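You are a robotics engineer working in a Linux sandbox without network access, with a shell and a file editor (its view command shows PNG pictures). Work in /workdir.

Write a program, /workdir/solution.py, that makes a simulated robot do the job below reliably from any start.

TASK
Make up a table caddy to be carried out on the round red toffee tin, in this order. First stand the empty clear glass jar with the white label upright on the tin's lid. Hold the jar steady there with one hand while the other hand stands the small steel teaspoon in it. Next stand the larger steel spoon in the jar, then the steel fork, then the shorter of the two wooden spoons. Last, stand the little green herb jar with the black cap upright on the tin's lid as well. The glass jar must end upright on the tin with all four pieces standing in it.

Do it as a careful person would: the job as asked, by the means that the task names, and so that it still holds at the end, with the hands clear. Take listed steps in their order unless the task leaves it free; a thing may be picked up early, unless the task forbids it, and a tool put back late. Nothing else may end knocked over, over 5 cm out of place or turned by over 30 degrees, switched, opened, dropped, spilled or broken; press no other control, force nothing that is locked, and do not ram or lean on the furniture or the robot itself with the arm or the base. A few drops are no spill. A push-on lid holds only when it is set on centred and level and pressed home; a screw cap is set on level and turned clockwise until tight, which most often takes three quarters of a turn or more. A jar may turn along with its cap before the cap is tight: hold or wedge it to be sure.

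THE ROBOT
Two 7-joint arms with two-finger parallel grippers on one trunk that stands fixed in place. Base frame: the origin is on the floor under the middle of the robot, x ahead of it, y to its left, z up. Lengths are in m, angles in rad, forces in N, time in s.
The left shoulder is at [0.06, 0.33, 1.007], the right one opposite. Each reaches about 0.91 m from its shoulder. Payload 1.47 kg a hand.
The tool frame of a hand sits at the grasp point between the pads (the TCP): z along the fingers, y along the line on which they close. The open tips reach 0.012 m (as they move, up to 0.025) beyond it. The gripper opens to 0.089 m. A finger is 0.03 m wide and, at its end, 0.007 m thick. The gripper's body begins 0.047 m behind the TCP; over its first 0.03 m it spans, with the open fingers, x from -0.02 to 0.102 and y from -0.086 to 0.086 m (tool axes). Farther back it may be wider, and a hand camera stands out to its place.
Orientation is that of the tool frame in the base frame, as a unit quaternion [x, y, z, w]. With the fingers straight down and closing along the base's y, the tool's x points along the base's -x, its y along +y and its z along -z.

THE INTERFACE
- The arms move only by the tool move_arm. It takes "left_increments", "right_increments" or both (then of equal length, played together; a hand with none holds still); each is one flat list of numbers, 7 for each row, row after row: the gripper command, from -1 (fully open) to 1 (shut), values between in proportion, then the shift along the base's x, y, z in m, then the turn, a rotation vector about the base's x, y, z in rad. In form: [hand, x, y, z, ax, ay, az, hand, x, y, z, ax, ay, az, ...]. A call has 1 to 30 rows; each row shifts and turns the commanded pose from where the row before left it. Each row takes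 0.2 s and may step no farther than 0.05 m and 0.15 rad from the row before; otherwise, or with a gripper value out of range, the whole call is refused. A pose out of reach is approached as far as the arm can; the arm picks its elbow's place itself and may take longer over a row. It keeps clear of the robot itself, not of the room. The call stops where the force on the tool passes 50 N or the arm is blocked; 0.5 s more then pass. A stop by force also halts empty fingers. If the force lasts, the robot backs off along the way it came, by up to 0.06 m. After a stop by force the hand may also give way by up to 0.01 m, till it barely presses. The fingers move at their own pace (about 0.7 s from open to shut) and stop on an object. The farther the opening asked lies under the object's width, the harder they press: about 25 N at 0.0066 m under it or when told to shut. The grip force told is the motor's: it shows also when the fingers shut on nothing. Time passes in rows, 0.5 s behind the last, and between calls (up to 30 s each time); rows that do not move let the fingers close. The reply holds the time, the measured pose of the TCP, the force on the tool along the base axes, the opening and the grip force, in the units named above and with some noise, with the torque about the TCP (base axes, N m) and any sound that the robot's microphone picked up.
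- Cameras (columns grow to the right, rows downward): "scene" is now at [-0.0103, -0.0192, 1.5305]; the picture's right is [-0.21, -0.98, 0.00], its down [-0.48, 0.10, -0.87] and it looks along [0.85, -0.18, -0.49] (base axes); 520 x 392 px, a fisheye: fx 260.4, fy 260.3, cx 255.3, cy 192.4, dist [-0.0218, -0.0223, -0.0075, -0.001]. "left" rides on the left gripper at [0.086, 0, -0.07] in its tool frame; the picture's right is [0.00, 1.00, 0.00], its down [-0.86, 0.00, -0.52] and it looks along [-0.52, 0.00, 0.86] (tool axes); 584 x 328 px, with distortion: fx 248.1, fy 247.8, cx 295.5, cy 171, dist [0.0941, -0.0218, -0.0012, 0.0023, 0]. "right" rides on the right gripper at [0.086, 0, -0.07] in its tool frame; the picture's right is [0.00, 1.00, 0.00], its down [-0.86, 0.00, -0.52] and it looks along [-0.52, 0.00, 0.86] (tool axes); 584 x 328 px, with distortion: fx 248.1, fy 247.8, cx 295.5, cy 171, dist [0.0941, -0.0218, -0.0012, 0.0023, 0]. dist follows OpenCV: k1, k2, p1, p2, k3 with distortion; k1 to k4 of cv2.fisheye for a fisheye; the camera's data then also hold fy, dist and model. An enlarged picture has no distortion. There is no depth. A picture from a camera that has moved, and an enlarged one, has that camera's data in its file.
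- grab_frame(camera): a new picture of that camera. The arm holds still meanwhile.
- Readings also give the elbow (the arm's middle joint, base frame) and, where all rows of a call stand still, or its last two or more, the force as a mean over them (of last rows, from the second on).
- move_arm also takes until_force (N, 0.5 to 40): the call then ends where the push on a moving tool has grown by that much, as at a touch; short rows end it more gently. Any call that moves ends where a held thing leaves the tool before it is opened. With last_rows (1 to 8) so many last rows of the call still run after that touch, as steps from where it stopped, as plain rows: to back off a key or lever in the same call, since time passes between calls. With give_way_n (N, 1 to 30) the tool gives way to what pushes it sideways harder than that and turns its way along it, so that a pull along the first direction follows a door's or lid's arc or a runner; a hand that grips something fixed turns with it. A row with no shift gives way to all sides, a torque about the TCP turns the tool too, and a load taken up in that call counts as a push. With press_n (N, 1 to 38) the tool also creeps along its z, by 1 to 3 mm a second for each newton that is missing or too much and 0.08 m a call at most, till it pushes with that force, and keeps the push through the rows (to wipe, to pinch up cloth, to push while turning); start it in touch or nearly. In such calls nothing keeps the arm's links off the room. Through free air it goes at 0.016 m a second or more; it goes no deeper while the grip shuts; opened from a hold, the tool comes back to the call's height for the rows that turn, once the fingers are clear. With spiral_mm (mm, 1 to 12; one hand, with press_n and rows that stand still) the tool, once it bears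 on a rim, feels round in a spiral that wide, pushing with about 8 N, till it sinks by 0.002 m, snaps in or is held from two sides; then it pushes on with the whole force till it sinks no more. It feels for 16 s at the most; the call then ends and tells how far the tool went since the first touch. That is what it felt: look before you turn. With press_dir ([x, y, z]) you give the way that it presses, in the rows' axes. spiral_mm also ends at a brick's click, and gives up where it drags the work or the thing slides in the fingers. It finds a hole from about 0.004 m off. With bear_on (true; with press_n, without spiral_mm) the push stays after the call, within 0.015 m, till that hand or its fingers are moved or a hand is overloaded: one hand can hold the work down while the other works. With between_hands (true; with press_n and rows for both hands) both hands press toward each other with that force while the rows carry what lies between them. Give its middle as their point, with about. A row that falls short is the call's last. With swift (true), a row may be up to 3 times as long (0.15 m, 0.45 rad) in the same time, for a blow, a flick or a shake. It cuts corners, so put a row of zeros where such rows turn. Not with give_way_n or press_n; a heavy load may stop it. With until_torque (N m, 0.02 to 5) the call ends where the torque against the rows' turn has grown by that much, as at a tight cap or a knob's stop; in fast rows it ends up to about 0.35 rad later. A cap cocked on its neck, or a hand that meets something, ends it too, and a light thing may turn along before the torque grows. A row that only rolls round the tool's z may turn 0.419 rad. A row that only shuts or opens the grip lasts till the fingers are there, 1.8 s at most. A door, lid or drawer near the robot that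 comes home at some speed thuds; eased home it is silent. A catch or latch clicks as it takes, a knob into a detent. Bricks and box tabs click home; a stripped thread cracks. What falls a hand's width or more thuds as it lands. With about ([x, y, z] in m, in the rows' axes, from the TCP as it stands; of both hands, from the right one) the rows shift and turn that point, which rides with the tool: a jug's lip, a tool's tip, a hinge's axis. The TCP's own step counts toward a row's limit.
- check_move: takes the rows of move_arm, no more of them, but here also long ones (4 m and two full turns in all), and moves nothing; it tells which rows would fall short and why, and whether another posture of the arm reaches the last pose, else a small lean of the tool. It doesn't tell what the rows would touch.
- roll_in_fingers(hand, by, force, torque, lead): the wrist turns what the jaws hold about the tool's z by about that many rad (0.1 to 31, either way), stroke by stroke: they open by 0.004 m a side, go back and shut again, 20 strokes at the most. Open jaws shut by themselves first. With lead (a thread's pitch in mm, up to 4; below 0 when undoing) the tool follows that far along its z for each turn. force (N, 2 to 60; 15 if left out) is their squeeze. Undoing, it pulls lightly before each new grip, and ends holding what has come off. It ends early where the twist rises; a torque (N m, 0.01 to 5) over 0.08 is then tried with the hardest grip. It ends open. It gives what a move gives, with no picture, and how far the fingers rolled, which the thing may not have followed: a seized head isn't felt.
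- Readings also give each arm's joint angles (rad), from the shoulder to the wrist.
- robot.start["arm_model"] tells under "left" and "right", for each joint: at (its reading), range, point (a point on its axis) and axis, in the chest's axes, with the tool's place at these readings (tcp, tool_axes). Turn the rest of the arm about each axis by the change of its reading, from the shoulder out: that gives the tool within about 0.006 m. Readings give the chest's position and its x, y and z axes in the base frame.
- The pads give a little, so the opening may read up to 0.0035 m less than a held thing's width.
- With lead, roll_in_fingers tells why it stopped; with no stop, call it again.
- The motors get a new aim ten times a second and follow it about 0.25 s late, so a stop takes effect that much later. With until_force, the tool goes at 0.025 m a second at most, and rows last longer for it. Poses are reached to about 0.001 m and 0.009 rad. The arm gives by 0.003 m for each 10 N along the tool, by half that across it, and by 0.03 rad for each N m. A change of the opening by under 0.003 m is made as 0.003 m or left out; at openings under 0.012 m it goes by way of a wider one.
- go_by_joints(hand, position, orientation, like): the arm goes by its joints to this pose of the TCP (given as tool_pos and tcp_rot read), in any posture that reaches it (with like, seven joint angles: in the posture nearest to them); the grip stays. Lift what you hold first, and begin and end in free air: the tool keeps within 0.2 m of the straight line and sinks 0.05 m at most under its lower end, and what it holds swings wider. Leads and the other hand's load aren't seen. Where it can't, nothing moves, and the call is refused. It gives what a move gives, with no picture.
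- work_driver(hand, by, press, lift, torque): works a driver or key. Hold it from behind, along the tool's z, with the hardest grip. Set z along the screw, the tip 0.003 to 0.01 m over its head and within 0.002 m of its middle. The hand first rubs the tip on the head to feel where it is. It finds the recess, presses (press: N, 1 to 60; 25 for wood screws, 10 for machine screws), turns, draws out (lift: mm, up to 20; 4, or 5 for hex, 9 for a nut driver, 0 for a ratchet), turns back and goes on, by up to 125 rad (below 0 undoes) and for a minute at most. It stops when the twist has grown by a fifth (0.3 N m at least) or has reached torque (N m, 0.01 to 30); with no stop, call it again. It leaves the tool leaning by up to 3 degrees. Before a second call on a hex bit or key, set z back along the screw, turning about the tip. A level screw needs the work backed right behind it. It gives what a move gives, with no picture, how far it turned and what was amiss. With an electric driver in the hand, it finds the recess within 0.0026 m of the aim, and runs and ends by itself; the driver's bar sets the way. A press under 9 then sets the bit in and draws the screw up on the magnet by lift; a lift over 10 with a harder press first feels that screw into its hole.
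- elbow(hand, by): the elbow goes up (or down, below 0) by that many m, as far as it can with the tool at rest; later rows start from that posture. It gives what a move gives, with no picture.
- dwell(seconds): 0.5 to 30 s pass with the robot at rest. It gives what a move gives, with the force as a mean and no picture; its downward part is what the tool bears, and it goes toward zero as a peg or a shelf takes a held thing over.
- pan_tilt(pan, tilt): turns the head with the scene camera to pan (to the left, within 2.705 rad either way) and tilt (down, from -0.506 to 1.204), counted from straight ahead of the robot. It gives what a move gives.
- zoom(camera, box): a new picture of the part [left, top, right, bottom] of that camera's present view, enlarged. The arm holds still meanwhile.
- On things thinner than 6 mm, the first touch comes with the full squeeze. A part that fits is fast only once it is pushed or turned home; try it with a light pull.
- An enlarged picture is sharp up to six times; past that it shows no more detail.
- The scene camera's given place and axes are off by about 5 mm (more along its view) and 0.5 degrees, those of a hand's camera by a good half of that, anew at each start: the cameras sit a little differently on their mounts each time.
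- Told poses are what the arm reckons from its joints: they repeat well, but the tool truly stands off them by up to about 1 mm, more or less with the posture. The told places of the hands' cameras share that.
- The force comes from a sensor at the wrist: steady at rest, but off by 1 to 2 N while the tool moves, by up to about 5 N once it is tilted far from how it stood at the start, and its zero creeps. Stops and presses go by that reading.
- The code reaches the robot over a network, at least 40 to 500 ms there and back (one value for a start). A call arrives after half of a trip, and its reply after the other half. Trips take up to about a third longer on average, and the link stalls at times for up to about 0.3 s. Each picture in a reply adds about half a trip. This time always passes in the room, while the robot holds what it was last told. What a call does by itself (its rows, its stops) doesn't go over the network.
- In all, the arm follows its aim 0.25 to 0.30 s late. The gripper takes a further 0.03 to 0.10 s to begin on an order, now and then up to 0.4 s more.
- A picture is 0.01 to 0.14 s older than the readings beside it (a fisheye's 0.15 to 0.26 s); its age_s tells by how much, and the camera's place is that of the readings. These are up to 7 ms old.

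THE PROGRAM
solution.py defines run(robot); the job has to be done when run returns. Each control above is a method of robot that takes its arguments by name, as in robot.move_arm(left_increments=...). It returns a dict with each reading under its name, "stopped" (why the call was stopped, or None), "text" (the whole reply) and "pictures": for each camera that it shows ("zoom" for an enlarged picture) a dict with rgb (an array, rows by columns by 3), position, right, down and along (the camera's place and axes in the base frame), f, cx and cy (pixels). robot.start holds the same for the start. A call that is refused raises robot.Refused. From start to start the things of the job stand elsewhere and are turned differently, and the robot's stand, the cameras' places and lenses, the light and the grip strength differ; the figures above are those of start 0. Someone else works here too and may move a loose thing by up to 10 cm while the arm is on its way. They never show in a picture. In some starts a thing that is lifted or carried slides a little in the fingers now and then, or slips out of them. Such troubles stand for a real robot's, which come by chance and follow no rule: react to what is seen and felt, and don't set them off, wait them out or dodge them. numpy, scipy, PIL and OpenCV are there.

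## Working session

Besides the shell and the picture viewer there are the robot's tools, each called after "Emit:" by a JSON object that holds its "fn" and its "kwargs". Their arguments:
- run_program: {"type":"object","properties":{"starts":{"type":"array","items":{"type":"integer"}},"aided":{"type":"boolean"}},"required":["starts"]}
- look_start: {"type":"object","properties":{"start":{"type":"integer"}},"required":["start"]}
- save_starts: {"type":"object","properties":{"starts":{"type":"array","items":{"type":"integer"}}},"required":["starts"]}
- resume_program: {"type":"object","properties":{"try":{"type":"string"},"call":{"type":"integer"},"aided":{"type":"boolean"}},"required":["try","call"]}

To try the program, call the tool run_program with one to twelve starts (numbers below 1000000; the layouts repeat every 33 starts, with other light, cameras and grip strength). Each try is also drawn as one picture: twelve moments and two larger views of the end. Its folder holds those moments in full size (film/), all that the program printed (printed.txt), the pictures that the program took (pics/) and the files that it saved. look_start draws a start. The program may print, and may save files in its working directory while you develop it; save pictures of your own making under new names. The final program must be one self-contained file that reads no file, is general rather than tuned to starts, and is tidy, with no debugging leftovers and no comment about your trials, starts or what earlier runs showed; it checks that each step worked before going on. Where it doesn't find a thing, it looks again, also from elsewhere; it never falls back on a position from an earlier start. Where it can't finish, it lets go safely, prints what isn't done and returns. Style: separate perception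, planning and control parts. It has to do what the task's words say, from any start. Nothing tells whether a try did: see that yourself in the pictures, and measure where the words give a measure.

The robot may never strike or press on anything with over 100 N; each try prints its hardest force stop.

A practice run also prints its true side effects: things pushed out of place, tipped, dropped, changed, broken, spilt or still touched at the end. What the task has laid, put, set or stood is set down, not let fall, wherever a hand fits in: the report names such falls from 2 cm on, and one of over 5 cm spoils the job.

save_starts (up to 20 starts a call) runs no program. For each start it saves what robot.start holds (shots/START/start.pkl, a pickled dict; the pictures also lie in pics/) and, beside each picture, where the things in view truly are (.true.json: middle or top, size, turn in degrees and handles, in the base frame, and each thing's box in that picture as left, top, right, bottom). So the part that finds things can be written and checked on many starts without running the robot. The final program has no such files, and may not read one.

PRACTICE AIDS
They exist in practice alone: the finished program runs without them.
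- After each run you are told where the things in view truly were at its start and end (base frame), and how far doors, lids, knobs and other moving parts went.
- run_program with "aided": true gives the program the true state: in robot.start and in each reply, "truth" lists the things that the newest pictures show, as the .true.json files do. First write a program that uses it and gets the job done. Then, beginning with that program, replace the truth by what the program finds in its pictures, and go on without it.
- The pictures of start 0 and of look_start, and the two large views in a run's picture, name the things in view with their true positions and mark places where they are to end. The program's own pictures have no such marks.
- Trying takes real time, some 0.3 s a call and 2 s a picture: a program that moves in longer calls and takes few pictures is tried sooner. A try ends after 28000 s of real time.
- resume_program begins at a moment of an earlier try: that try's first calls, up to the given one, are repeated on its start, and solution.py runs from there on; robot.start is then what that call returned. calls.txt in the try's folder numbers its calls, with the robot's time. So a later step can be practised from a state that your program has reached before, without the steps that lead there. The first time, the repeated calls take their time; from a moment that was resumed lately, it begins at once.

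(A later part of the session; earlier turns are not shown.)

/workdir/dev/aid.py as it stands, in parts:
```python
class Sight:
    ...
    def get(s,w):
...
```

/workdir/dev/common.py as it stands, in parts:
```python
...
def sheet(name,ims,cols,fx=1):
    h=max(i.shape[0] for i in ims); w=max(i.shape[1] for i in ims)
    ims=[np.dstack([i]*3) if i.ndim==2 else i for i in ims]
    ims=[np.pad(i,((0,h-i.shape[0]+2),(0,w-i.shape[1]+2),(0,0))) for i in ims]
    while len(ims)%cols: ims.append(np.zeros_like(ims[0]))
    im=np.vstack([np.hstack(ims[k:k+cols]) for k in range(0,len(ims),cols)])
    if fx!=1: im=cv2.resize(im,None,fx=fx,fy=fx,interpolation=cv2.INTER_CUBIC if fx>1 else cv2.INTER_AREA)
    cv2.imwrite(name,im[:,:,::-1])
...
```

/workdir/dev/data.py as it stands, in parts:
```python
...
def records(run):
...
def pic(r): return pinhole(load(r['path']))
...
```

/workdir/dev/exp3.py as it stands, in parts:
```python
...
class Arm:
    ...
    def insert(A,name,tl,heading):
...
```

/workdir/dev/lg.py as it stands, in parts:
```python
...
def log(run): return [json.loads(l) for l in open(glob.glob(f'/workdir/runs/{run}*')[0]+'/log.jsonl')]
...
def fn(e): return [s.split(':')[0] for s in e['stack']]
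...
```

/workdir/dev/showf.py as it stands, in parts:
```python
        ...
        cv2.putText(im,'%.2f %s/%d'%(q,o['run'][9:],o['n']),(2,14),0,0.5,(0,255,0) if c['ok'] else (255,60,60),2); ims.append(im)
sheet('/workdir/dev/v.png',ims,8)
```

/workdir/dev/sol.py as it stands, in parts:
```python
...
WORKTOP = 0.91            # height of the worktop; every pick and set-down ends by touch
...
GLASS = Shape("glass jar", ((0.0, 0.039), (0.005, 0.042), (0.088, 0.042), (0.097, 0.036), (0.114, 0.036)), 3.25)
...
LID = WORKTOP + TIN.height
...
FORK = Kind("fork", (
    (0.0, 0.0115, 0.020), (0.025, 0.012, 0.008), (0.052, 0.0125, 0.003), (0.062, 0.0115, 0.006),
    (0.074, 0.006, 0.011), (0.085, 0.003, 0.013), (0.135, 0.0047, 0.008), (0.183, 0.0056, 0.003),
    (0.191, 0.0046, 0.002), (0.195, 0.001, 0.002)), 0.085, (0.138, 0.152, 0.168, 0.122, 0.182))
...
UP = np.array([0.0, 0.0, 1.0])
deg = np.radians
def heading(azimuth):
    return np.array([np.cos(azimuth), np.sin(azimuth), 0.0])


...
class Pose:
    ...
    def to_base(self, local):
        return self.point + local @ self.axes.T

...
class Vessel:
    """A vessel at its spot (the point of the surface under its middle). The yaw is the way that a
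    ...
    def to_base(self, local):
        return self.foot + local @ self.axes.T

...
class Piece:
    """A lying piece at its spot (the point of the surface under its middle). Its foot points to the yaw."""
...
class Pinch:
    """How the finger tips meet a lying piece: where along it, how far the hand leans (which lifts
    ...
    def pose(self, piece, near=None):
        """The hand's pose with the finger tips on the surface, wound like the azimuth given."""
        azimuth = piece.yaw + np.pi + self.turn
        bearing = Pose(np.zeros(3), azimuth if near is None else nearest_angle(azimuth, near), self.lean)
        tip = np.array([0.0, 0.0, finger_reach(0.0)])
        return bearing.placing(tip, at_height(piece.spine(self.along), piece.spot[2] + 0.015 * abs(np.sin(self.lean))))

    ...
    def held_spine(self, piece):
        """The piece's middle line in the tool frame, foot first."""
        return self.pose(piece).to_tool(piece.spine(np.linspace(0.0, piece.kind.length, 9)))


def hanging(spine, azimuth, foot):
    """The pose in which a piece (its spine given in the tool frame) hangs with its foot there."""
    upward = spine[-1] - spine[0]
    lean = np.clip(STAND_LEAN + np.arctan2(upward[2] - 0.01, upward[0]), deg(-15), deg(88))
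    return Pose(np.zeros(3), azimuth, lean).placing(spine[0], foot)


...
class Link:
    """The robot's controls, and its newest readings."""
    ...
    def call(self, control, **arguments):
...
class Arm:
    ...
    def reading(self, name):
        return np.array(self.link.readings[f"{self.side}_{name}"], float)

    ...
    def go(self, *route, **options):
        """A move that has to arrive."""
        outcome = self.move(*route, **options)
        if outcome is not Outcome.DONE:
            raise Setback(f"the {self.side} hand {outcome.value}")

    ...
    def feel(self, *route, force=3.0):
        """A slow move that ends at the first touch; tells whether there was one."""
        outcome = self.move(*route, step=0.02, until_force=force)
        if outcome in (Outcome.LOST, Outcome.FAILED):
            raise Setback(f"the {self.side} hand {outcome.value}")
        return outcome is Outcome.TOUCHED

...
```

```bash
cd /workdir; sed -n 55,170p src/c_plan.py; cat src/d_control.py
```

```text
    return poses or route[-1:]


def route_room(route, opening, posts, load=()):
    """The least room that the hand and its load (points of the tool frame) have along a route."""
    local = np.vstack([hand_points(opening), np.reshape(load, (-1, 3))])
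    return room_round([pose.to_base(local) for pose in [route[0]] + steps_along(route, 0.02)], posts)


def overhang(pose, opening, limit):
    """How far the hand reaches past a limit toward the back of the worktop. What stands there is not known."""
    return max(pose.to_base(hand_points(opening))[:, 0].max() - limit, 0.0)


class Chain:
    """The arm's joints. The robot follows rows by the least joint motion, and so does this."""

    def __init__(self, start, side):
        model = start["arm_model"][side]
        origin, frame = np.array(start["chest position"]), np.array(start["chest axes"]).T
        self.zero, self.limits = np.array(model["at"]), np.array(model["range"])
        self.pivots = np.array(model["point"]) @ frame.T + origin
        self.axes = np.array(model["axis"]) @ frame.T
        self.axes /= np.linalg.norm(self.axes, axis=1, keepdims=True)
        self.tcp = frame @ model["tcp"] + origin
        self.tool = Rotation.from_matrix(frame @ np.array(model["tool_axes"]).T).as_matrix()

    def forward(self, joints):
        """The TCP, the tool's axes and the Jacobian."""
        turned, shift, pivots, axes = np.eye(3), np.zeros(3), [], []
        turns = Rotation.from_rotvec(self.axes * (joints - self.zero)[:, None]).as_matrix()
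        for pivot, axis, turn in zip(self.pivots, self.axes, turns):
            pivots.append(turned @ pivot + shift)
            axes.append(turned @ axis)
            shift = shift + turned @ (pivot - turn @ pivot)
            turned = turned @ turn
        tcp, axes = turned @ self.tcp + shift, np.array(axes)
        return tcp, turned @ self.tool, np.vstack([np.cross(axes, tcp - np.array(pivots)).T, axes.T])

    def solve(self, joints, pose, rounds=12):
        """The nearest joint angles that reach the pose, or None."""
        joints, wanted = np.array(joints, float), pose.axes
        for _ in range(rounds):
            tcp, axes, jacobian = self.forward(joints)
            error = np.r_[pose.point - tcp, turn_between(axes, wanted)]
            if np.linalg.norm(error) < 5e-4:
                return joints
            for _ in range(2):
                change = jacobian.T @ np.linalg.solve(jacobian @ jacobian.T + 1e-5 * np.eye(6), error)
                at_stop = np.where(change > 0, joints >= self.limits[:, 1], joints <= self.limits[:, 0])
                if not at_stop.any():
                    break
                jacobian = jacobian * ~at_stop
            joints = np.clip(joints + change * min(1.0, 0.4 / np.abs(change).max()), *self.limits.T)
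        return None

    def follow(self, joints, route):
        """The joint angles at the route's end, or None if it leads out of reach, folds the elbow
        to its stop or spins a joint."""
        for pose in steps_along(route):
            before, joints = joints, self.solve(joints, pose)
            if (joints is None or joints[3] > self.limits[3, 1] - 0.06
                    or (np.abs(joints - before) > [1.0, 1.0, 1.0, 0.45, 0.45, 0.45, 0.45]).any()):
                return None
        return joints


@dataclass(frozen=True, eq=False)
class Plan:
    """The way to a grip (high over it, hovering, the grip itself) and the way on with the load."""
    reach: list
    carry: list
    merit: float = 0.0
    pinch: "Pinch" = None


def first_followable(arm, plans):
    """The best of the plans that the arm can follow from where it is."""
    for plan in sorted(plans, key=lambda plan: -plan.merit):
        if arm.chain.follow(arm.joints, [arm.pose] + plan.reach + plan.carry) is not None:
            return plan
    return None


def windings(azimuth):
    azimuth = nearest_angle(azimuth, 0.0)
    return [a for a in (azimuth, azimuth - 2 * np.pi, azimuth + 2 * np.pi) if abs(a) < deg(197)]


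def camera_over(point, height, azimuth=0.0):
    """The pose from which the hand's camera looks straight down on a point."""
    return Pose(np.zeros(3), azimuth, LOOK_DOWN).placing(CAMERA, point + height * UP)


def plan_look(arm, spot, height, posts):
    """The way to where the hand's camera looks down on a spot from that height, or higher if need be."""
    plans, azimuth = [], nearest_angle(0.0, arm.pose.azimuth)
    for rise in np.arange(0.0, 0.13, 0.02):
        pose = camera_over(at_height(spot, height + rise), 0.0, azimuth)
        for way in ([pose], [arm.pose.at(max(pose.point[2], arm.pose.point[2])), pose]):
            room = route_room([arm.pose, *way], FULL_OPENING, posts)
            if room > 0.004:
                plans.append(Plan(way, [], min(room, 0.02) - 0.1 * rise - 0.001 * len(way)))
    return first_followable(arm, plans)


def contents_posts(glass, kinds):
    """The room that pieces may take up above the jar's mouth, whichever way they lean."""
    longest = max((kind.length for kind in kinds), default=0.0)
    return [post(glass.on_axis(0.88 * along - 0.02), 0.47 * along - 0.022, 0.025)
            for along in np.arange(longest, 0.14, -0.025)]


def glass_seat(tin):
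    """The glass jar stands a little to the left and back, which leaves room for the herb jar."""
    return at_height(tin.spot + 0.028 * heading(deg(65)), LID)

# ======================================================================================
# Control
# ======================================================================================

EMPTY_GAP = 0.0015        # fingers that read less than this hold nothing


class Outcome(Enum):
    DONE = "arrived"
    TOUCHED = "met something"
    LOST = "lost its load"
    FAILED = "was stopped or fell short"


class Setback(Exception):
    """A step went wrong in a way that a fresh look and another go may mend."""


class NoWay(Setback):
    """No route was found."""


class Link:
    """The robot's controls, and its newest readings."""

    def __init__(self, robot):
        self.robot, self.readings = robot, dict(robot.start)

    def call(self, control, **arguments):
        try:
            reply = getattr(self.robot, control)(**arguments)
        except self.robot.Refused as refusal:
            raise Setback(f"{control} was refused: {refusal}") from refusal
        self.readings.update(reply)
        return reply


class Arm:
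    REST_JOINTS = np.array([0.0, -0.8, 0.0, 2.2, 0.0, 1.4, 0.0])

    def __init__(self, link, side):
        self.link, self.side = link, side
        self.sign = 1 if side == "left" else -1
        self.chain = Chain(link.readings, side)
        self.rest = Pose(np.array([0.33, self.sign * 0.42, WORKTOP + 0.24]), 0.0, 0.3)
        self.rest_joints = self.chain.solve(self.REST_JOINTS, self.rest, rounds=40)
        self.opening = FULL_OPENING
        self.trail = []           # the poses passed since it took its load; empty without a load
        self.way_out = None       # the shift that gets it out of a tight place
        self.clear_height = 0.0   # how high it then has to rise to be clear of a jar
        self.pose = self.rest
        self.take_measured_pose()
        self.find_winding()

    def reading(self, name):
        return np.array(self.link.readings[f"{self.side}_{name}"], float)

    @property
    def joints(self):
        return self.reading("joint angles")

    @property
    def gap(self):
        return float(self.reading("finger_gap"))

    @property
    def measured_axes(self):
        return Rotation.from_quat(self.reading("tcp_rot")).as_matrix()

    @property
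    def is_parked(self):
        return self.miss(self.rest) < 0.012 and np.abs(self.joints - self.rest_joints).max() < 0.45

    def take_measured_pose(self):
        _, across, fingers = self.measured_axes.T
        azimuth = nearest_angle(np.arctan2(across[0], -across[1]), self.pose.azimuth)
        self.pose = Pose(self.reading("tool_pos"), azimuth, np.arctan2(fingers @ heading(azimuth), -fingers[2]))

    def find_winding(self):
        """Count the azimuth so that turning back to zero unwinds the wrist."""
        def strain(pose):
            joints = self.chain.follow(self.joints, [pose, self.rest])
            return np.inf if joints is None else np.abs(joints - self.rest_joints).max()

        turned = [replace(self.pose, azimuth=self.pose.azimuth + turns * 2 * np.pi) for turns in (0, -1, 1)]
        self.pose = min(turned, key=strain)

    def send(self, rows, **options):
        grip = float(np.clip(1 - 2 * self.opening / FULL_OPENING, -1, 1))
        numbers = [float(number) for row in rows for number in (grip, *row)]
        return self.link.call("move_arm", **{f"{self.side}_increments": numbers}, **options)["stopped"]

    def set_opening(self, opening):
        if opening != self.opening:
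            self.opening, self.trail = opening, []
            self.send([np.zeros(6)])

    def move(self, *route, step=ROW_STEP, turn=ROW_TURN, **options):
        """Go through the poses; the options are those of move_arm."""
        poses = steps_along([self.pose, *route], step, turn)
        if np.linalg.norm(turn_between(self.measured_axes, self.pose.axes)) > 0.02:
            poses.insert(0, self.pose)
        for first in range(0, len(poses), 30):
            outcome = self.run_rows(poses[first:first + 30], options)
            if outcome is not Outcome.DONE:
                return outcome
        return Outcome.DONE

    def rows_through(self, poses):
        point, axes, rows = self.reading("tool_pos"), self.measured_axes, []
        for pose in poses:
            turn = turn_between(axes, pose.axes)
            turn *= min(1.0, 0.148 / max(np.linalg.norm(turn), 1e-9))
            rows.append(np.r_[pose.point - point, turn])
            point, axes = pose.point, Rotation.from_rotvec(turn).as_matrix() @ axes
        return rows

    def run_rows(self, poses, options):
        stopped = self.send(self.rows_through(poses), **options) or ""
        nearest = int(np.argmin([self.miss(pose) for pose in poses]))
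        self.pose, outcome = poses[nearest], Outcome.DONE
        if stopped:
            outcome = Outcome.TOUCHED if "as much as was asked" in stopped else Outcome.FAILED
        elif np.linalg.norm(self.reading("tool_pos") - poses[-1].point) > 0.006 or self.miss(poses[-1]) > 0.012:
            outcome = Outcome.FAILED
        else:
            self.pose = poses[-1]
        if outcome is not Outcome.DONE:
            self.take_measured_pose()
        if self.trail and ("left the tool" in stopped or self.gap < EMPTY_GAP):
            self.trail, outcome = [], Outcome.LOST
        elif self.trail:
            self.trail += [*poses[:nearest], self.pose]
        return outcome

    def miss(self, pose):
        """How far the hand is from a pose; a turn counts as at a hand's breadth from the TCP."""
        return float(np.linalg.norm(pose.point - self.reading("tool_pos"))
                     + 0.1 * np.linalg.norm(self.measured_axes - pose.axes))

    def go(self, *route, **options):
        """A move that has to arrive."""
        outcome = self.move(*route, **options)
        if outcome is not Outcome.DONE:
            raise Setback(f"the {self.side} hand {outcome.value}")

    def creep(self, *route):
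        """A slow move among things that has to arrive without a touch."""
        self.go(*route, step=0.02, until_force=5.0)

    def feel(self, *route, force=3.0):
        """A slow move that ends at the first touch; tells whether there was one."""
        outcome = self.move(*route, step=0.02, until_force=force)
        if outcome in (Outcome.LOST, Outcome.FAILED):
            raise Setback(f"the {self.side} hand {outcome.value}")
        return outcome is Outcome.TOUCHED

    def raise_elbow(self):
        """With the hand level and low, the elbow tends to sink toward the worktop."""
        rise = WORKTOP + 0.34 - self.reading("elbow")[2]
        if rise > 0.03:
            self.link.call("elbow", hand=self.side, by=float(rise))

    def take(self, least, most, what):
        """Shut the fingers on a thing of a known width."""
        opening = self.opening
        self.set_opening(0.0)
        if not least <= self.gap <= most:
            self.set_opening(opening)
            raise Setback(f"the fingers did not close on the {what}")
        self.trail = [self.pose]

    def let_go(self):
        self.set_opening(min(self.gap + 0.018, FULL_OPENING))

    def put_back(self):
        """Take the load back the way it came and set it down by touch."""
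        start, way = self.trail[0], self.trail[:0:-1]
        if any(pose.point[2] > start.point[2] + 0.003 for pose in way):
            self.way_out = None
            self.move(*(pose.at(max(pose.point[2], start.point[2] + CARRY_GAP)) for pose in way), step=0.02)
        if self.trail and len(way):
            self.move(self.pose.at(min(self.pose.point[2], start.point[2]) - 0.01), step=0.02, until_force=5.0)
        self.let_go()

    def park(self):
        """Put down any load, rise clear of the things and take up the rest posture."""
        if self.trail:
            self.put_back()
        if self.way_out is not None:
            self.move(self.pose.moved(self.way_out), step=0.012)
            self.way_out = None
        if self.miss(self.rest) > 0.012:
            height, self.clear_height = max(TRAVEL, self.clear_height), 0.0
            if self.pose.point[2] < height - 0.005:
                self.move(self.pose.at(height), step=0.02)
            self.move(*plan_return(self))
        if not self.is_parked:
            self.link.call("go_by_joints", hand=self.side, position=self.rest.point.tolist(),
                           orientation=Rotation.from_matrix(self.rest.axes).as_quat().tolist(),
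                           like=self.rest_joints.tolist())
            self.pose = self.rest
            self.take_measured_pose()
```

```bash
cd /workdir/dev; cat lg.py; cat data.py; cat common.py; ls ../runs | tail -12; ls ../runs/021_start163 ../runs/021_start163/pics | head -60
```

```text
import sys,json,glob,numpy as np
from scipy.spatial.transform import Rotation as R
def log(run): return [json.loads(l) for l in open(glob.glob(f'/workdir/runs/{run}*')[0]+'/log.jsonl')]
def pose(d,h):
    M=R.from_quat(d[h+'_tcp_rot']).as_matrix(); az=np.arctan2(M[0,1],-M[1,1]); l=np.arctan2(M[:2,2]@[np.cos(az),np.sin(az)],-M[2,2])
    return '%s(%.3f %.3f %.3f|%4.0f %2.0f) g%.1f F%s'%(h[0].upper(),*d[h+'_tool_pos'],np.degrees(az),np.degrees(l),d[h+'_finger_gap']*1e3,np.round(d[h+'_force']).astype(int).tolist())
def shots(run):
    """calls with pictures: (log entry, picture path, last readings)"""
    d=glob.glob(f'/workdir/runs/{run}*')[0]; P=[f[:-4] for f in sorted(glob.glob(d+'/pics/*.png'),key=lambda f:int(f.split('/')[-1].split('_')[0])) if not f.split('/')[-1].startswith('000_')]
    out=[]; last={}; L=log(run)
    for e in L:
        if 'left_tool_pos' in e: last=e
        if e['n'] and e['pics']: out.append((e,last))
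    P=P[len(P)-len(out):]
    return [(e,p,l) for (e,l),p in zip(out,P)]
def fn(e): return [s.split(':')[0] for s in e['stack']]
if __name__=='__main__':
    L=log(sys.argv[1]); a,b=int(sys.argv[2]),int(sys.argv[3]); names=sys.argv[4:]
    for d in L[a:b]:
        st=[s for s in d['stack'] if s.split(':')[0] not in('f','call','send','run_rows','move','attempt','make','run','<module>','_run')][:3]
        s='%d %s %s'%(d['n'],d['call'][:6],'<'.join(x.split(':')[0][:9] if i<len(st)-1 else x for i,x in enumerate(st[:2])))
        if 'left_tool_pos' in d and d['call']!='pan_tilt':
            hs=[h for h in('left','right') if h+'_increments' in d['args'] or d['args'].get('hand')==h]
            s+=' t%.0f '%d['clock']+' '.join(pose(d,h) for h in hs)+(' STOP '+d['stopped'][:28] if d.get('stopped') else '')+(' '+str(d['heard'])[:30] if d['heard'] else '')
        for t in d.get('truth',[]):
            if t['name'] in names and 'centre' in t and d['pics']: s+=' [%s %s %.0f]'%(t['name'][:5],np.round(t['centre'],3).tolist(),t['yaw'])
        print(s)
"""all logged pictures as pinhole pictures with the truth known at that time"""
import sys,glob,pickle,os
from common import *
from lg import *
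def pinhole(p):
    if p.get('dist') is None or p.get('model')=='fisheye': return p
    K=np.array([[p['f'],0,p['cx']],[0,p['fy'],p['cy']],[0,0,1]]); K2=np.array([[255.9,0,296.8],[0,255.9,169.8],[0,0,1]])
    m=cv2.initUndistortRectifyMap(K,np.array(p['dist'],float),None,K2,(584,327),cv2.CV_32FC2)[0]
    return dict(p,rgb=cv2.remap(p['rgb'],m,None,cv2.INTER_CUBIC,borderMode=cv2.BORDER_REPLICATE),f=255.9,fy=255.9,cx=296.8,cy=169.8,dist=None)
def records(run):
    out=[]; T={}; byn={e['n']:(p,l) for e,p,l in shots(run)}
    for e in log(run):
        seen=set()
        for t in e.get('truth',[]):
            if 'centre' in t: T[t['name']]=t; seen.add(t['name'])
            elif 'top' in t: T[t['name']+' top']=t
        if e['n'] in byn:
            p,l=byn[e['n']]; out.append(dict(run=run,n=e['n'],cam=e['args']['camera'],box=e['args'].get('box'),path=p,fn=fn(e),T=dict(T),seen=seen,last={k:v for k,v in l.items() if k!='truth'}))
    return out
def pic(r): return pinhole(load(r['path']))
def runs(*pre): return [d.split('/')[-1] for p in pre for d in sorted(glob.glob(f'/workdir/runs/{p}*'))]
def allrec(*pre): return [r for run in runs(*pre) for r in records(run)]
import sol
from sol import *
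NAMES={TIN:'tin of toffees',GLASS:'glass jar',HERB:'spice jar',SALT:'salt canister',**{k:k.name for k in KINDS}}
def true(r,w):
    t=r['T'].get(NAMES[w])
    if not t and w is SALT and 'salt lid' not in r['T']: t=dict(centre=np.array(truth(int(r['run'].split('start')[1])%33)['short wooden spoon']['centre'])+[0.288,-0.262,0],foot_top_z=[0.91],yaw=0)
    if not t and w is SALT and 'salt lid' in r['T']: t=dict(r['T']['salt lid'],foot_top_z=[0.91])
    if not t: return None
    z=t['foot_top_z'][0]; spot=at_height(t['centre'],WORKTOP if z<0.96 else LID); yaw=deg(t['yaw'])
    if z>0.92 and not (abs(z-LID)<0.002 and isinstance(w,Shape)): return None
    if isinstance(w,Kind): return Piece(w,spot,yaw+(np.pi/2 if w.wooden else 0))
    if t.get('tilt',0)>60: return Vessel(w,spot,azimuth_of(np.array(t['centre'])-r['T']['glass jar top']['top']) if w is GLASS else yaw,True)
    return Vessel(w,spot,yaw)
def crop(v,things,half=0.07,size=300,centre=None):
    c=centre if centre is not None else things[0].spot+(things[0].shape.height/2*UP if isinstance(things[0],Vessel) else 0)
    uv=v.project(c); h=half*v.focal/v.to_camera(c)[2]; k=size/2/h
    im=cv2.warpAffine(v.rgb,np.float32([[k,0,size/2-k*uv[0]],[0,k,size/2-k*uv[1]]]),(size,size),flags=cv2.INTER_CUBIC)
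    im=np.clip(im.astype(float)*120/max(np.percentile(im,70),20),0,255).astype(np.uint8)
    for t,col in zip(things,((0,255,255),(255,0,255),(255,255,0))):
        for nm,pt in parts_of(v,t,60).items():
            if nm in ('outline','rim','handle edge','head edge'):
                for p in v.project(pt[:,0]): cv2.circle(im,tuple(int(x) for x in np.round(((p-uv)*k+size/2)*16)),14,col,-1,cv2.LINE_AA,4)
    return im
def tool(r):
    l=r['last']; s=r['cam']; return np.array(l[s+'_tool_pos']),Rotation.from_quat(l[s+'_tcp_rot']).as_matrix(),l[s+'_finger_gap']
def views(run):
    """calibrated views of a run (cached)"""
    f=f'/tmp/views/{run}.pkl'; os.makedirs('/tmp/views',exist_ok=True)
    if not os.path.exists(f):
        V=views0(run); head=None
        for r,v in V:
            if r['cam']=='scene' and head is None:
                t=true(r,TIN); g=best_of(sightings([v],t,[t.spot])).thing; a,b=[(x.spot+0.078*UP-v.place)/np.linalg.norm(x.spot+0.078*UP-v.place) for x in (g,t)]
                head=Rotation.from_rotvec(np.cross(a,b)).as_matrix()
            if r['cam']=='scene': v.axes=v.axes@head.T
            elif not r['box']: v.visible[:,:4]=v.visible[:,-6:]=v.visible[:3]=v.visible[-3:]=0
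        pickle.dump([(r,v.place,v.axes,v.visible.astype(bool)) for r,v in V],open(f,'wb'))
    out=[]
    for r,p,A,vis in pickle.load(open(f,'rb')):
        v=View(pic(r)); v.place,v.axes,v.visible=p,A,vis.astype(np.float32); out.append((r,v))
        if r['cam']=='scene': v.box=r['box']; v.earlier=next(w for q,w in out if q['cam']=='scene' and q['box']==r['box'])
    return out
def views0(run):
    C={'left':HandCamera(),'right':HandCamera()}; out=[]; R=records(run)
    for r in R:
        if r['cam']=='scene':
            if r['box']: out.append((r,View(pic(r))))
        elif r['box'] and r['box'][0]>0:
            v=View(pic(r)); c=C[r['cam']]; v.place=v.place+tool(r)[1]@c.OFFSETS[c.evidence.argmax()]; out.append((r,v))
        else:
            c=C[r['cam']]; out.append((r,c.view(pic(r),*tool(r),True))); r['off']=c.OFFSETS[c.evidence.argmax()]; r['ev']=c.evidence.max()
    return out
import json,pickle,glob,numpy as np
def truth(s):
    d={}
    for c in ('scene','right','left'):
        for t in json.load(open(f'/workdir/shots/{s}/pics/000_{c}.true.json'))['things']:
            if 'centre' in t: d[t['name']]=t
    return d
def start(s): return pickle.load(open(f'/workdir/shots/{s}/start.pkl','rb'))
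import cv2
from base import View
def load(path):
    p=json.load(open(path+'.json')); p['rgb']=cv2.imread(path+'.png')[:,:,::-1].copy(); return p
def ortho(v,c,half,z,res,hy=None):
    hy=hy or half
    xs=np.arange(half,-half,-res); ys=np.arange(hy,-hy,-res)
    X,Y=np.meshgrid(xs+c[0],ys+c[1],indexing='ij')
    uv=v.project(np.stack([X,Y,np.full_like(X,z)],-1)).astype(np.float32)
    return cv2.remap(v.rgb,uv[...,0],uv[...,1],cv2.INTER_LINEAR)
def show(name,*ims,fx=1):
    h=max(i.shape[0] for i in ims)
    ims=[np.dstack([i]*3) if i.ndim==2 else i for i in ims]
    im=np.hstack([np.pad(i,((0,h-i.shape[0]),(0,2),(0,0))) for i in ims])
    if fx!=1: im=cv2.resize(im,None,fx=fx,fy=fx,interpolation=cv2.INTER_CUBIC if fx>1 else cv2.INTER_AREA)
    cv2.imwrite(name,im[:,:,::-1])
def sheet(name,ims,cols,fx=1):
    h=max(i.shape[0] for i in ims); w=max(i.shape[1] for i in ims)
    ims=[np.dstack([i]*3) if i.ndim==2 else i for i in ims]
    ims=[np.pad(i,((0,h-i.shape[0]+2),(0,w-i.shape[1]+2),(0,0))) for i in ims]
    while len(ims)%cols: ims.append(np.zeros_like(ims[0]))
    im=np.vstack([np.hstack(ims[k:k+cols]) for k in range(0,len(ims),cols)])
    if fx!=1: im=cv2.resize(im,None,fx=fx,fy=fx,interpolation=cv2.INTER_CUBIC if fx>1 else cv2.INTER_AREA)
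    cv2.imwrite(name,im[:,:,::-1])
def pics(run):
    d=glob.glob(f'/workdir/runs/{run}*')[0]
    return [f[:-4] for f in sorted(glob.glob(d+'/pics/*.png'))]
019_start132
020_start113
020_start115
020_start126
021_start133
021_start137
021_start141
021_start146
021_start148
021_start154
021_start157
021_start163
../runs/021_start163:
calls.txt
film
film.png
log.jsonl
pics
printed.txt
solution.py

../runs/021_start163/pics:
000_left.json
000_left.png
000_right.json
000_right.png
000_scene.json
000_scene.png
002_scene.json
002_scene.png
007_zoom.json
007_zoom.png
008_zoom.json
008_zoom.png
009_zoom.json
009_zoom.png
012_zoom.json
012_zoom.png
014_zoom.json
014_zoom.png
016_zoom.json
016_zoom.png
017_zoom.json
017_zoom.png
018_zoom.json
018_zoom.png
021_zoom.json
021_zoom.png
023_zoom.json
023_zoom.png
027_zoom.json
027_zoom.png
031_zoom.json
031_zoom.png
036_zoom.json
036_zoom.png
043_zoom.json
043_zoom.png
044_zoom.json
044_zoom.png
052_zoom.json
052_zoom.png
053_zoom.json
053_zoom.png
054_zoom.json
054_zoom.png
057_zoom.json
057_zoom.png
061_zoom.json
061_zoom.png
067_zoom.json
067_zoom.png
```

```bash
cd /workdir/dev; python3 lg.py 021_start163 92 160 "glass jar" fork | cut -c1-200; cat > /tmp/v1.py <<'E'
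import sys; sys.path.insert(0,'/workdir/dev')
from data import *
run=sys.argv[1]; ns=[int(a) for a in sys.argv[2:]]
R={r['n']:r for r in records(run)}
ims=[]
for n in ns:
    im=pic(R[n])['rgb']; im=np.clip(im.astype(float)*130/max(np.percentile(im,70),20),0,255).astype(np.uint8).copy()
    cv2.putText(im,str(n),(5,20),0,0.7,(255,255,0),2); ims.append(im)
sheet('/workdir/dev/v.png',ims,3)
E
python3 /tmp/v1.py 021_start163 97 109 111 153 155
```

```text
92 move_a park<clear_han t263 L(0.470 0.042 1.147| -62 82) g28.9 F[0, 0, 0]
93 move_a park<clear_han t268 L(0.330 0.420 1.150|   0 17) g28.9 F[0, 0, 0]
94 go_by_ park<clear_han t270 L(0.330 0.420 1.150|   0 17) g28.9 F[0, 0, 0]
95 zoom zoom<close_up [glass [0.504, 0.007, 1.045] -95] [fork [0.52, 0.2, 0.921] -90]
96 zoom zoom<close_up [glass [0.504, 0.007, 1.045] -95] [fork [0.52, 0.2, 0.921] -90]
97 zoom zoom<close_up [glass [0.504, 0.007, 1.045] -95] [fork [0.52, 0.2, 0.921] -90]
98 move_a set_openi<go_over t275 L(0.330 0.420 1.150|   0 17) g88.3 F[0, 0, 0]
99 move_a go<go_over t277 L(0.486 0.200 1.166|   0 31) g88.3 F[0, 0, 0]
100 zoom zoom<hand_view [glass [0.504, 0.007, 1.045] -95] [fork [0.52, 0.2, 0.921] -90]
101 move_a set_openi<hover_ove t284 L(0.485 0.199 1.166|  -0 31) g30.5 F[0, 0, 0]
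102 move_a go<hover_ove t288 L(0.522 0.243 1.115|  89  0) g30.5 F[0, 0, 0]
103 move_a go<creep t292 L(0.523 0.242 1.022|  89  0) g30.5 F[0, 0, 0]
104 zoom zoom<hand_view [glass [0.504, 0.007, 1.045] -95] [fork [0.52, 0.2, 0.921] -90]
105 move_a feel<pinch_pie t298 L(0.521 0.239 0.935|  90 -0) g30.5 F[0, 0, 1] STOP stopped in row 6 (left hand)
106 move_a set_openi<take t300 L(0.522 0.239 0.936|  90 -0) g10.5 F[0, 0, 1]
107 move_a go<pick_up_p t302 L(0.521 0.239 1.025|  90 -0) g10.5 F[0, 0, -1]
108 move_a go<pick_up_p t306 L(0.519 0.242 1.025| -39  0) g10.5 F[0, 0, -1]
109 zoom zoom<close_up [glass [0.504, 0.007, 1.045] -95] [fork [0.489, 0.267, 1.01] 141]
110 move_a go<bring_to_ t312 L(0.516 -0.009 1.218| -62 78) g10.5 F[-1, 0, -1]
111 zoom zoom<close_up [glass [0.504, 0.007, 1.045] -95] [fork [0.521, -0.016, 1.176] 119]
112 move_a feel<lower_int t315 L(0.515 -0.004 1.196| -62 75) g10.5 F[0, 0, 0] STOP stopped in row 3 (left hand)
113 move_a go<lower_int t317 L(0.529 -0.008 1.231| -62 75) g10.5 F[-1, 0, -1]
114 move_a feel<lower_int t320 L(0.522 0.001 1.195| -62 75) g10.0 F[0, 0, -1] STOP stopped in row 3 (left hand)
115 move_a go<lower_int t321 L(0.510 -0.017 1.232| -62 75) g10.0 F[0, 0, -1]
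116 move_a feel<lower_int t324 L(0.506 -0.010 1.195| -62 75) g10.0 F[-1, 0, 0] STOP stopped in row 3 (left hand)
117 move_a put_back<park t331 L(0.499 0.129 1.176| -53 46) g10.0 F[0, -1, -1]
118 move_a put_back<park t338 L(0.521 0.242 1.025|  77 -0) g10.0 F[0, -1, 0]
119 move_a put_back<park t340 L(0.521 0.239 0.976|  90 -0) g10.0 F[0, 0, -1]
120 move_a put_back<park t343 L(0.522 0.239 0.935|  90 -0) g10.0 F[0, 0, 0] STOP stopped in row 3 (left hand)
121 move_a set_openi<let_go t344 L(0.522 0.239 0.935|  90 -0) g28.1 F[0, 0, 0]
122 move_a park<clear_han t347 L(0.521 0.239 1.114|  90 -0) g28.1 F[0, 0, 0]
123 move_a park<clear_han t351 L(0.330 0.419 1.150|   0 17) g28.1 F[0, -1, 0]
124 zoom zoom<close_up [glass [0.504, 0.007, 1.045] -95] [fork [0.521, 0.201, 0.921] -91]
125 zoom zoom<close_up [glass [0.504, 0.007, 1.045] -95] [fork [0.521, 0.201, 0.921] -91]
126 zoom zoom<close_up [glass [0.504, 0.007, 1.045] -95] [fork [0.521, 0.201, 0.921] -91]
127 move_a set_openi<go_over t356 L(0.330 0.419 1.150|   0 17) g88.8 F[0, 0, 0]
128 move_a go<go_over t359 L(0.484 0.199 1.165|  -0 31) g88.8 F[0, 0, 0]
129 zoom zoom<hand_view [glass [0.504, 0.007, 1.045] -95] [fork [0.521, 0.201, 0.921] -91]
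130 move_a set_openi<hover_ove t367 L(0.484 0.199 1.165|  -0 31) g29.7 F[0, 0, 0]
131 move_a go<hover_ove t371 L(0.524 0.241 1.116|  89 -0) g29.7 F[0, 0, 0]
132 move_a go<creep t376 L(0.525 0.242 1.022|  89 -0) g29.7 F[0, 0, 0]
133 zoom zoom<hand_view [glass [0.504, 0.007, 1.045] -95] [fork [0.521, 0.201, 0.921] -91]
134 move_a feel<pinch_pie t382 L(0.522 0.240 0.935|  89  0) g29.7 F[0, 0, 0] STOP stopped in row 6 (left hand)
135 move_a set_openi<take t383 L(0.522 0.240 0.935|  89  0) g10.5 F[0, 0, 0]
136 move_a go<pick_up_p t385 L(0.522 0.240 1.011|  89 -0) g0.0 F[0, 0, 0] STOP stopped in row 5 (left hand)
137 move_a park<clear_han t387 L(0.521 0.240 1.115|  89  0) g0.0 F[0, 0, 0]
138 move_a park<clear_han t391 L(0.330 0.420 1.150|  -0 17) g0.0 F[0, 0, 0]
139 zoom zoom<close_up [glass [0.504, 0.007, 1.045] -95] [fork [0.522, 0.208, 0.921] -91]
140 zoom zoom<close_up [glass [0.504, 0.007, 1.045] -95] [fork [0.522, 0.208, 0.921] -91]
141 zoom zoom<close_up [glass [0.504, 0.007, 1.045] -95] [fork [0.522, 0.208, 0.921] -91]
142 move_a set_openi<go_over t396 L(0.330 0.420 1.150|  -0 17) g88.8 F[0, 0, 0]
143 move_a go<go_over t399 L(0.484 0.200 1.165|   0 31) g88.8 F[0, 0, -1]
144 zoom zoom<hand_view [glass [0.504, 0.007, 1.045] -95] [fork [0.522, 0.208, 0.921] -91]
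145 move_a set_openi<hover_ove t407 L(0.484 0.200 1.165|  -0 31) g30.5 F[0, 0, 0]
146 move_a go<hover_ove t410 L(0.526 0.245 1.115|  88  8) g30.5 F[0, 0, 0]
147 move_a go<creep t415 L(0.525 0.244 1.023|  88  9) g30.5 F[0, 0, 0]
148 zoom zoom<hand_view [glass [0.504, 0.007, 1.045] -95] [fork [0.522, 0.208, 0.921] -91]
149 move_a feel<pinch_pie t421 L(0.524 0.243 0.937|  88  9) g30.5 F[0, 0, 1] STOP stopped in row 6 (left hand)
150 move_a set_openi<take t422 L(0.524 0.243 0.937|  88  9) g10.0 F[0, -1, 1]
151 move_a go<pick_up_p t424 L(0.523 0.244 1.026|  88  9) g10.0 F[0, 0, -1]
152 move_a go<pick_up_p t429 L(0.518 0.245 1.028| -39  8) g10.0 F[0, 0, -1]
153 zoom zoom<close_up [glass [0.504, 0.007, 1.045] -95] [fork [0.491, 0.267, 1.011] 141]
154 move_a go<bring_to_ t434 L(0.516 -0.007 1.215| -62 87) g10.0 F[-1, 0, -1]
155 zoom zoom<close_up [glass [0.504, 0.007, 1.045] -95] [fork [0.52, -0.015, 1.176] 118]
156 move_a feel<lower_int t438 L(0.512 -0.001 1.192| -62 86) g10.0 F[-1, 0, 0] STOP stopped in row 2 (left hand)
157 move_a go<lower_int t439 L(0.524 -0.002 1.215| -62 86) g10.0 F[-1, 0, -1]
158 move_a feel<lower_int t441 L(0.521 0.004 1.191| -62 86) g10.0 F[0, 0, 0] STOP stopped in row 2 (left hand)
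159 move_a go<lower_int t443 L(0.507 -0.013 1.216| -62 86) g10.0 F[0, 0, -1]
```

View /workdir/dev/v.png

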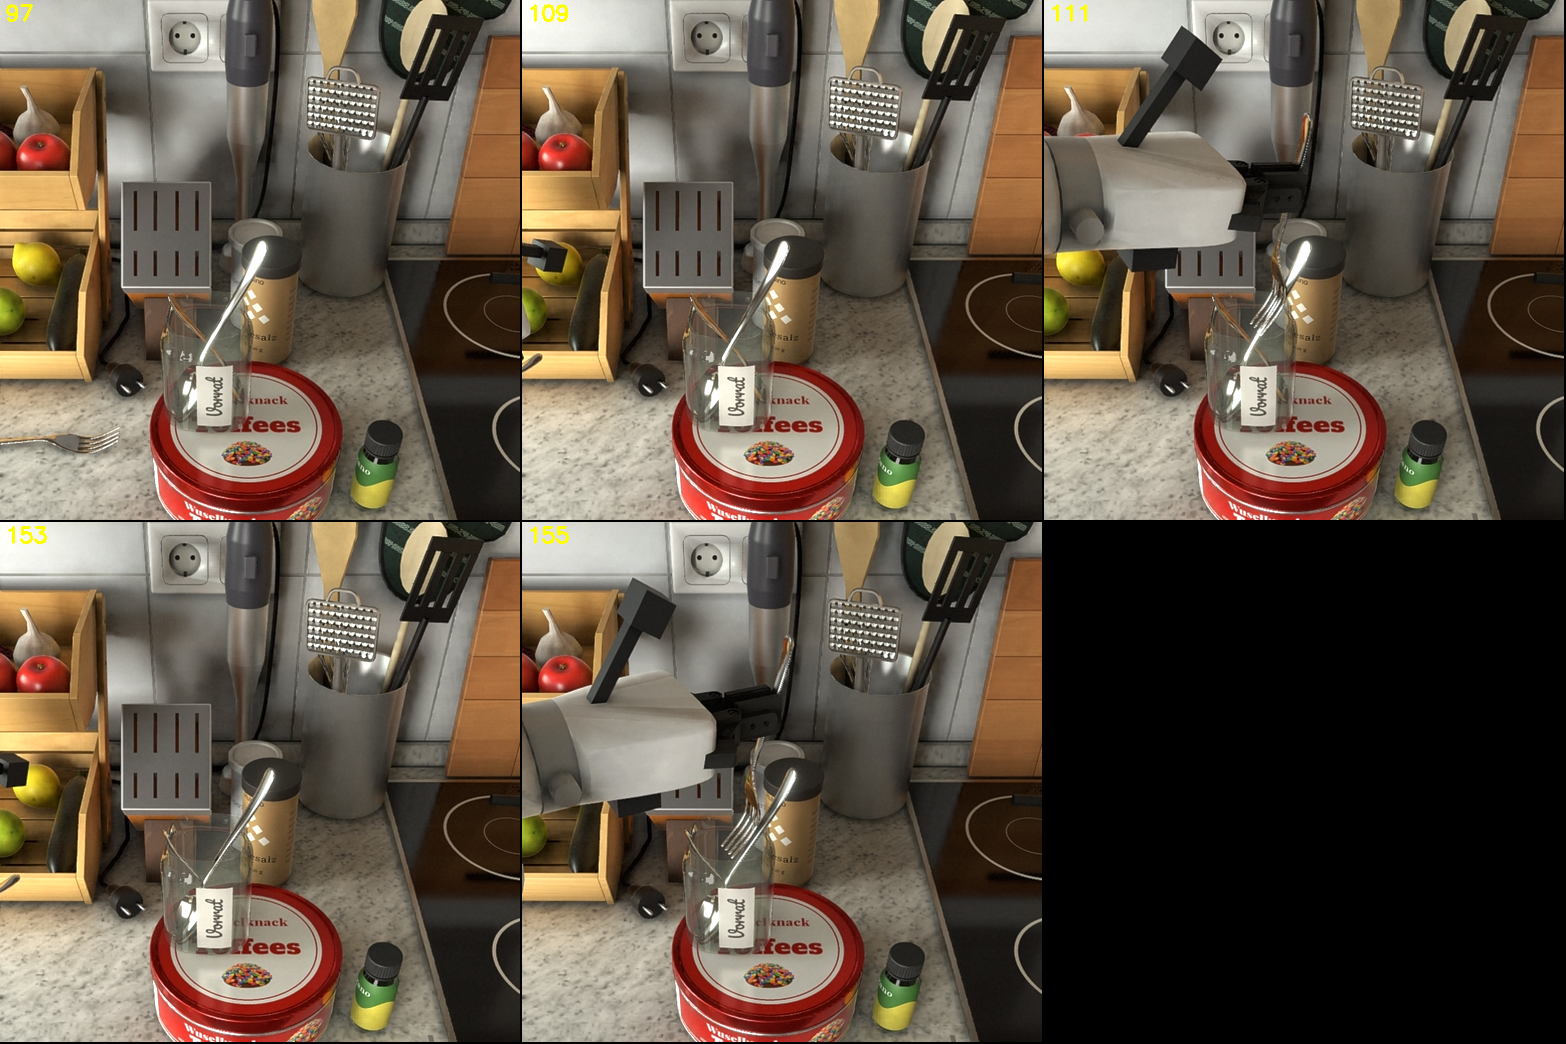

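```bash
cd /workdir/dev; cat > /tmp/d1.py <<'E'
import sys; sys.path.insert(0,'/workdir/dev')
from lg import *
for d in sorted(sum([glob.glob(f'/workdir/runs/{p}*') for p in sys.argv[1:]],[])):
    run=d.split('/')[-1]; L=log(run); s=''; T={}; prev=False
    for e in L:
        for t in e.get('truth',[]):
            if 'centre' in t: T[t['name']]=t
        f=fn(e)
        if 'lower_into_jar' in f and 'feel' in f:
            h='left' if 'left_increments' in e['args'] else 'right'
            s+=(',' if prev else ' | %d%s g%.1f:'%(e['n'],h[0],e[h+'_finger_gap']*1e3))+' %.3f'%e[h+'_tool_pos'][2]; prev=True
        elif 'lower_into_jar' not in f: prev=False
    print(run,s)
E
python3 /tmp/d1.py 019 020 021; cat logger.py build.sh; sed -n 1,40p exp5.py
```

```text
019_start113  | 148l g2.8: 1.126 | 169l g10.4: 1.122 | 215l g8.8: 1.156
019_start115  | 155r g2.4: 1.113 | 179l g11.5: 1.129 | 201l g10.3: 1.172, 1.125 | 224l g9.2: 1.156
019_start124  | 172r g2.9: 1.114 | 198l g11.2: 1.127 | 220l g10.3: 1.129 | 241l g9.2: 1.157
019_start126  | 96r g8.9: 1.115
019_start130  | 63r g9.2: 1.110 | 88l g11.3: 1.126 | 110l g10.3: 1.177, 1.146 | 133l g9.2: 1.163
019_start132  | 79r g8.8: 1.111 | 103l g11.5: 1.130 | 125l g10.5: 1.120 | 146l g9.2: 1.163
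020_start113  | 111r g2.4: 1.114 | 136l g11.2: 1.127 | 158l g10.4: 1.175, 1.175, 1.143 | 184l g9.2: 1.162
020_start115 
020_start126  | 97r g8.9: 1.112 | 122l g11.1: 1.128 | 144l g10.5: 1.125 | 166l g9.2: 1.163
021_start133  | 83r g8.4: 1.115 | 107l g11.5: 1.127 | 129l g10.5: 1.173, 1.143 | 153l g9.2: 1.163
021_start137  | 204r g8.4: 1.114 | 229l g11.2: 1.125 | 251l g10.3: 1.139 | 273l g9.2: 1.154
021_start141  | 193r g8.5: 1.117 | 217l g11.2: 1.126 | 239l g10.5: 1.126 | 261l g9.2: 1.163
021_start146  | 127r g9.2: 1.109 | 152l g11.2: 1.125 | 174l g10.4: 1.174, 1.141 | 198l g9.2: 1.166
021_start148  | 83r g9.2: 1.110 | 107l g11.2: 1.125 | 129l g9.9: 1.124 | 151l g9.2: 1.171
021_start154  | 65r g8.4: 1.117 | 90l g11.5: 1.131 | 112l g10.5: 1.175, 1.145 | 136l g9.2: 1.153
021_start157  | 83r g9.1: 1.110 | 108l g11.2: 1.124 | 130l g10.5: 1.139 | 152l g9.1: 1.173
021_start163  | 65r g8.4: 1.110 | 90l g11.1: 1.128 | 112l g10.5: 1.196, 1.195, 1.195 | 156l g10.0: 1.192, 1.191, 1.192 | 183l g11.1: 1.210, 1.210, 1.210 | 211l g10.5: 1.198, 1.198, 1.198 | 239l g10.5: 1.201, 1.202, 1.202 | 268l g10.0: 1.192, 1.192, 1.193 | 296l g11.1: 1.210, 1.210, 1.210 | 324l g10.5: 1.206, 1.206, 1.206 | 352l g10.5: 1.196, 1.196, 1.196


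class _Logged:
    def __init__(s,robot):
        s._r=robot; s.start=robot.start; s.Refused=robot.Refused; s._f=open('log.jsonl','w'); s._n=0; s._put('start',{},robot.start)
    def _put(s,name,k,r):
        import json,sys,time
        f=sys._getframe(2); st=[]
        while f: st.append(f.f_code.co_name+':'+str(f.f_lineno)); f=f.f_back
        d={a:b for a,b in r.items() if a not in('pictures','text')}
        d.update(n=s._n,call=name,args={a:(len(b)//7 if a.endswith('increments') else b) for a,b in k.items()},stack=st,pics=list(r.get('pictures',{})),heard=[l for l in r.get('text','').split('\n') if 'heard' in l],cpu=time.process_time())
        s._f.write(json.dumps(d,default=lambda o:o.tolist())+'\n'); s._f.flush(); s._n+=1
    def __getattr__(s,name):
        def f(**k):
            r=getattr(s._r,name)(**k); s._put(name,k,r); return r
        return f
_run=run
def run(robot): _run(_Logged(robot))
#!/bin/bash
cd /workdir
see=$(ls src/b_*.py)
case $1 in
 aid) cat src/a_head.py $see dev/aid.py src/c_plan.py src/d_control.py src/e_job.py dev/logger.py > solution.py;;
 exp) cat src/a_head.py $see dev/aid.py src/c_plan.py src/d_control.py src/e_job.py $2 dev/logger.py > solution.py;;
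 real) cat src/a_head.py $see src/c_plan.py src/d_control.py src/e_job.py $2 dev/logger.py > solution.py;;
 log) cat src/a_head.py $see src/c_plan.py src/d_control.py src/e_job.py dev/logger.py > solution.py;;
 final) cat src/a_head.py $see src/c_plan.py src/d_control.py src/e_job.py > solution.py;;
esac
python3 -m py_compile solution.py && cp solution.py dev/sol.py


def run(robot):
    link=Link(robot); R=Arm(link,'right'); R.opening=PINCH_OPENING
    def see(tag):
        r=link.call('grab_frame',camera='right')
        print(tag,R.reading('tool_pos'),R.gap,[(t['centre'],t['yaw'],t.get('tilt'),t['foot_top_z']) for t in r['truth'] if t['name']=='teaspoon' and 'centre' in t])
    see('hover'); g=Pose(np.array([0.5235,-0.1945,0.932]),R.pose.azimuth,R.pose.lean)
    R.feel(g.at(0.96)); see('low'); R.feel(g); see('down'); R.set_opening(0.014); see('half'); R.set_opening(0.0); see('shut'); R.move(R.pose.moved(0.03*UP),step=0.015); see('up')
```

```bash
cd /workdir/dev; grep -n "^11[01] \|^11[01]:" ../runs/021_start163/calls.txt; sed -n 108,114p ../runs/021_start163/calls.txt | cut -c1-150; cat > exp6.py <<'E'


def run(robot):
    link=Link(robot); link.call('dwell',seconds=0.5); A=Arm(link,'left'); A.opening=0.0
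    glass=Vessel(GLASS,np.array([0.504,0.007,LID]),deg(-95)); az=deg(-62)
    spine=Pinch(0.138).held_spine(Piece(FORK,np.array([0.5,0.2,WORKTOP]),0.0))
    def see(tag):
        r=link.call('grab_frame',camera='scene')
        f=A.pose.to_base(spine[0])-glass.spot
        print(tag,'tcp',A.reading('tool_pos').round(3),'foot back %.3f aside %.3f h %.3f'%(-f@heading(az),f@heading(az+np.pi/2),f[2]),[(t['name'][:5],np.round(t['centre'],3).tolist(),round(t.get('tilt',0))) for t in r['truth'] if t['name'] in('glass jar','spoon','fork','teaspoon') and 'centre' in t])
    def way(rows): return [hanging(spine,az,glass.spot+a*heading(az+np.pi/2)-b*heading(az)+h*UP) for b,a,h in rows]
    see('start')
    for tag,rows in (('A',[(0.012,0,0.094),(0.026,0,0.06),(0.032,0,0.03),(0.032,0,-0.02)]),
                     ('B',[(0.006,0.017,0.094),(0.013,0.019,0.06),(0.016,0.019,0.0),(0.016,0.019,-0.02)]),
                     ('C',[(0.006,-0.017,0.094),(0.013,-0.019,0.06),(0.016,-0.019,0.0),(0.016,-0.019,-0.02)]),
                     ('old',[(0.004,0,0.094),(0.013,0,0.06),(0.019,0,0.0),(0.019,0,-0.02)])):
        w=way(rows); A.go(w[0],step=0.015); A.feel(*w[1:]); see(tag); A.go(w[0],step=0.015)
E
./build.sh real dev/exp6.py
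```

```text
110:110 311.7 s move_arm
111:111 312.1 s zoom
108 306.4 s move_arm
109 306.8 s zoom
110 311.7 s move_arm
111 312.1 s zoom
112 315.2 s move_arm
113 316.8 s move_arm
114 319.7 s move_arm
```

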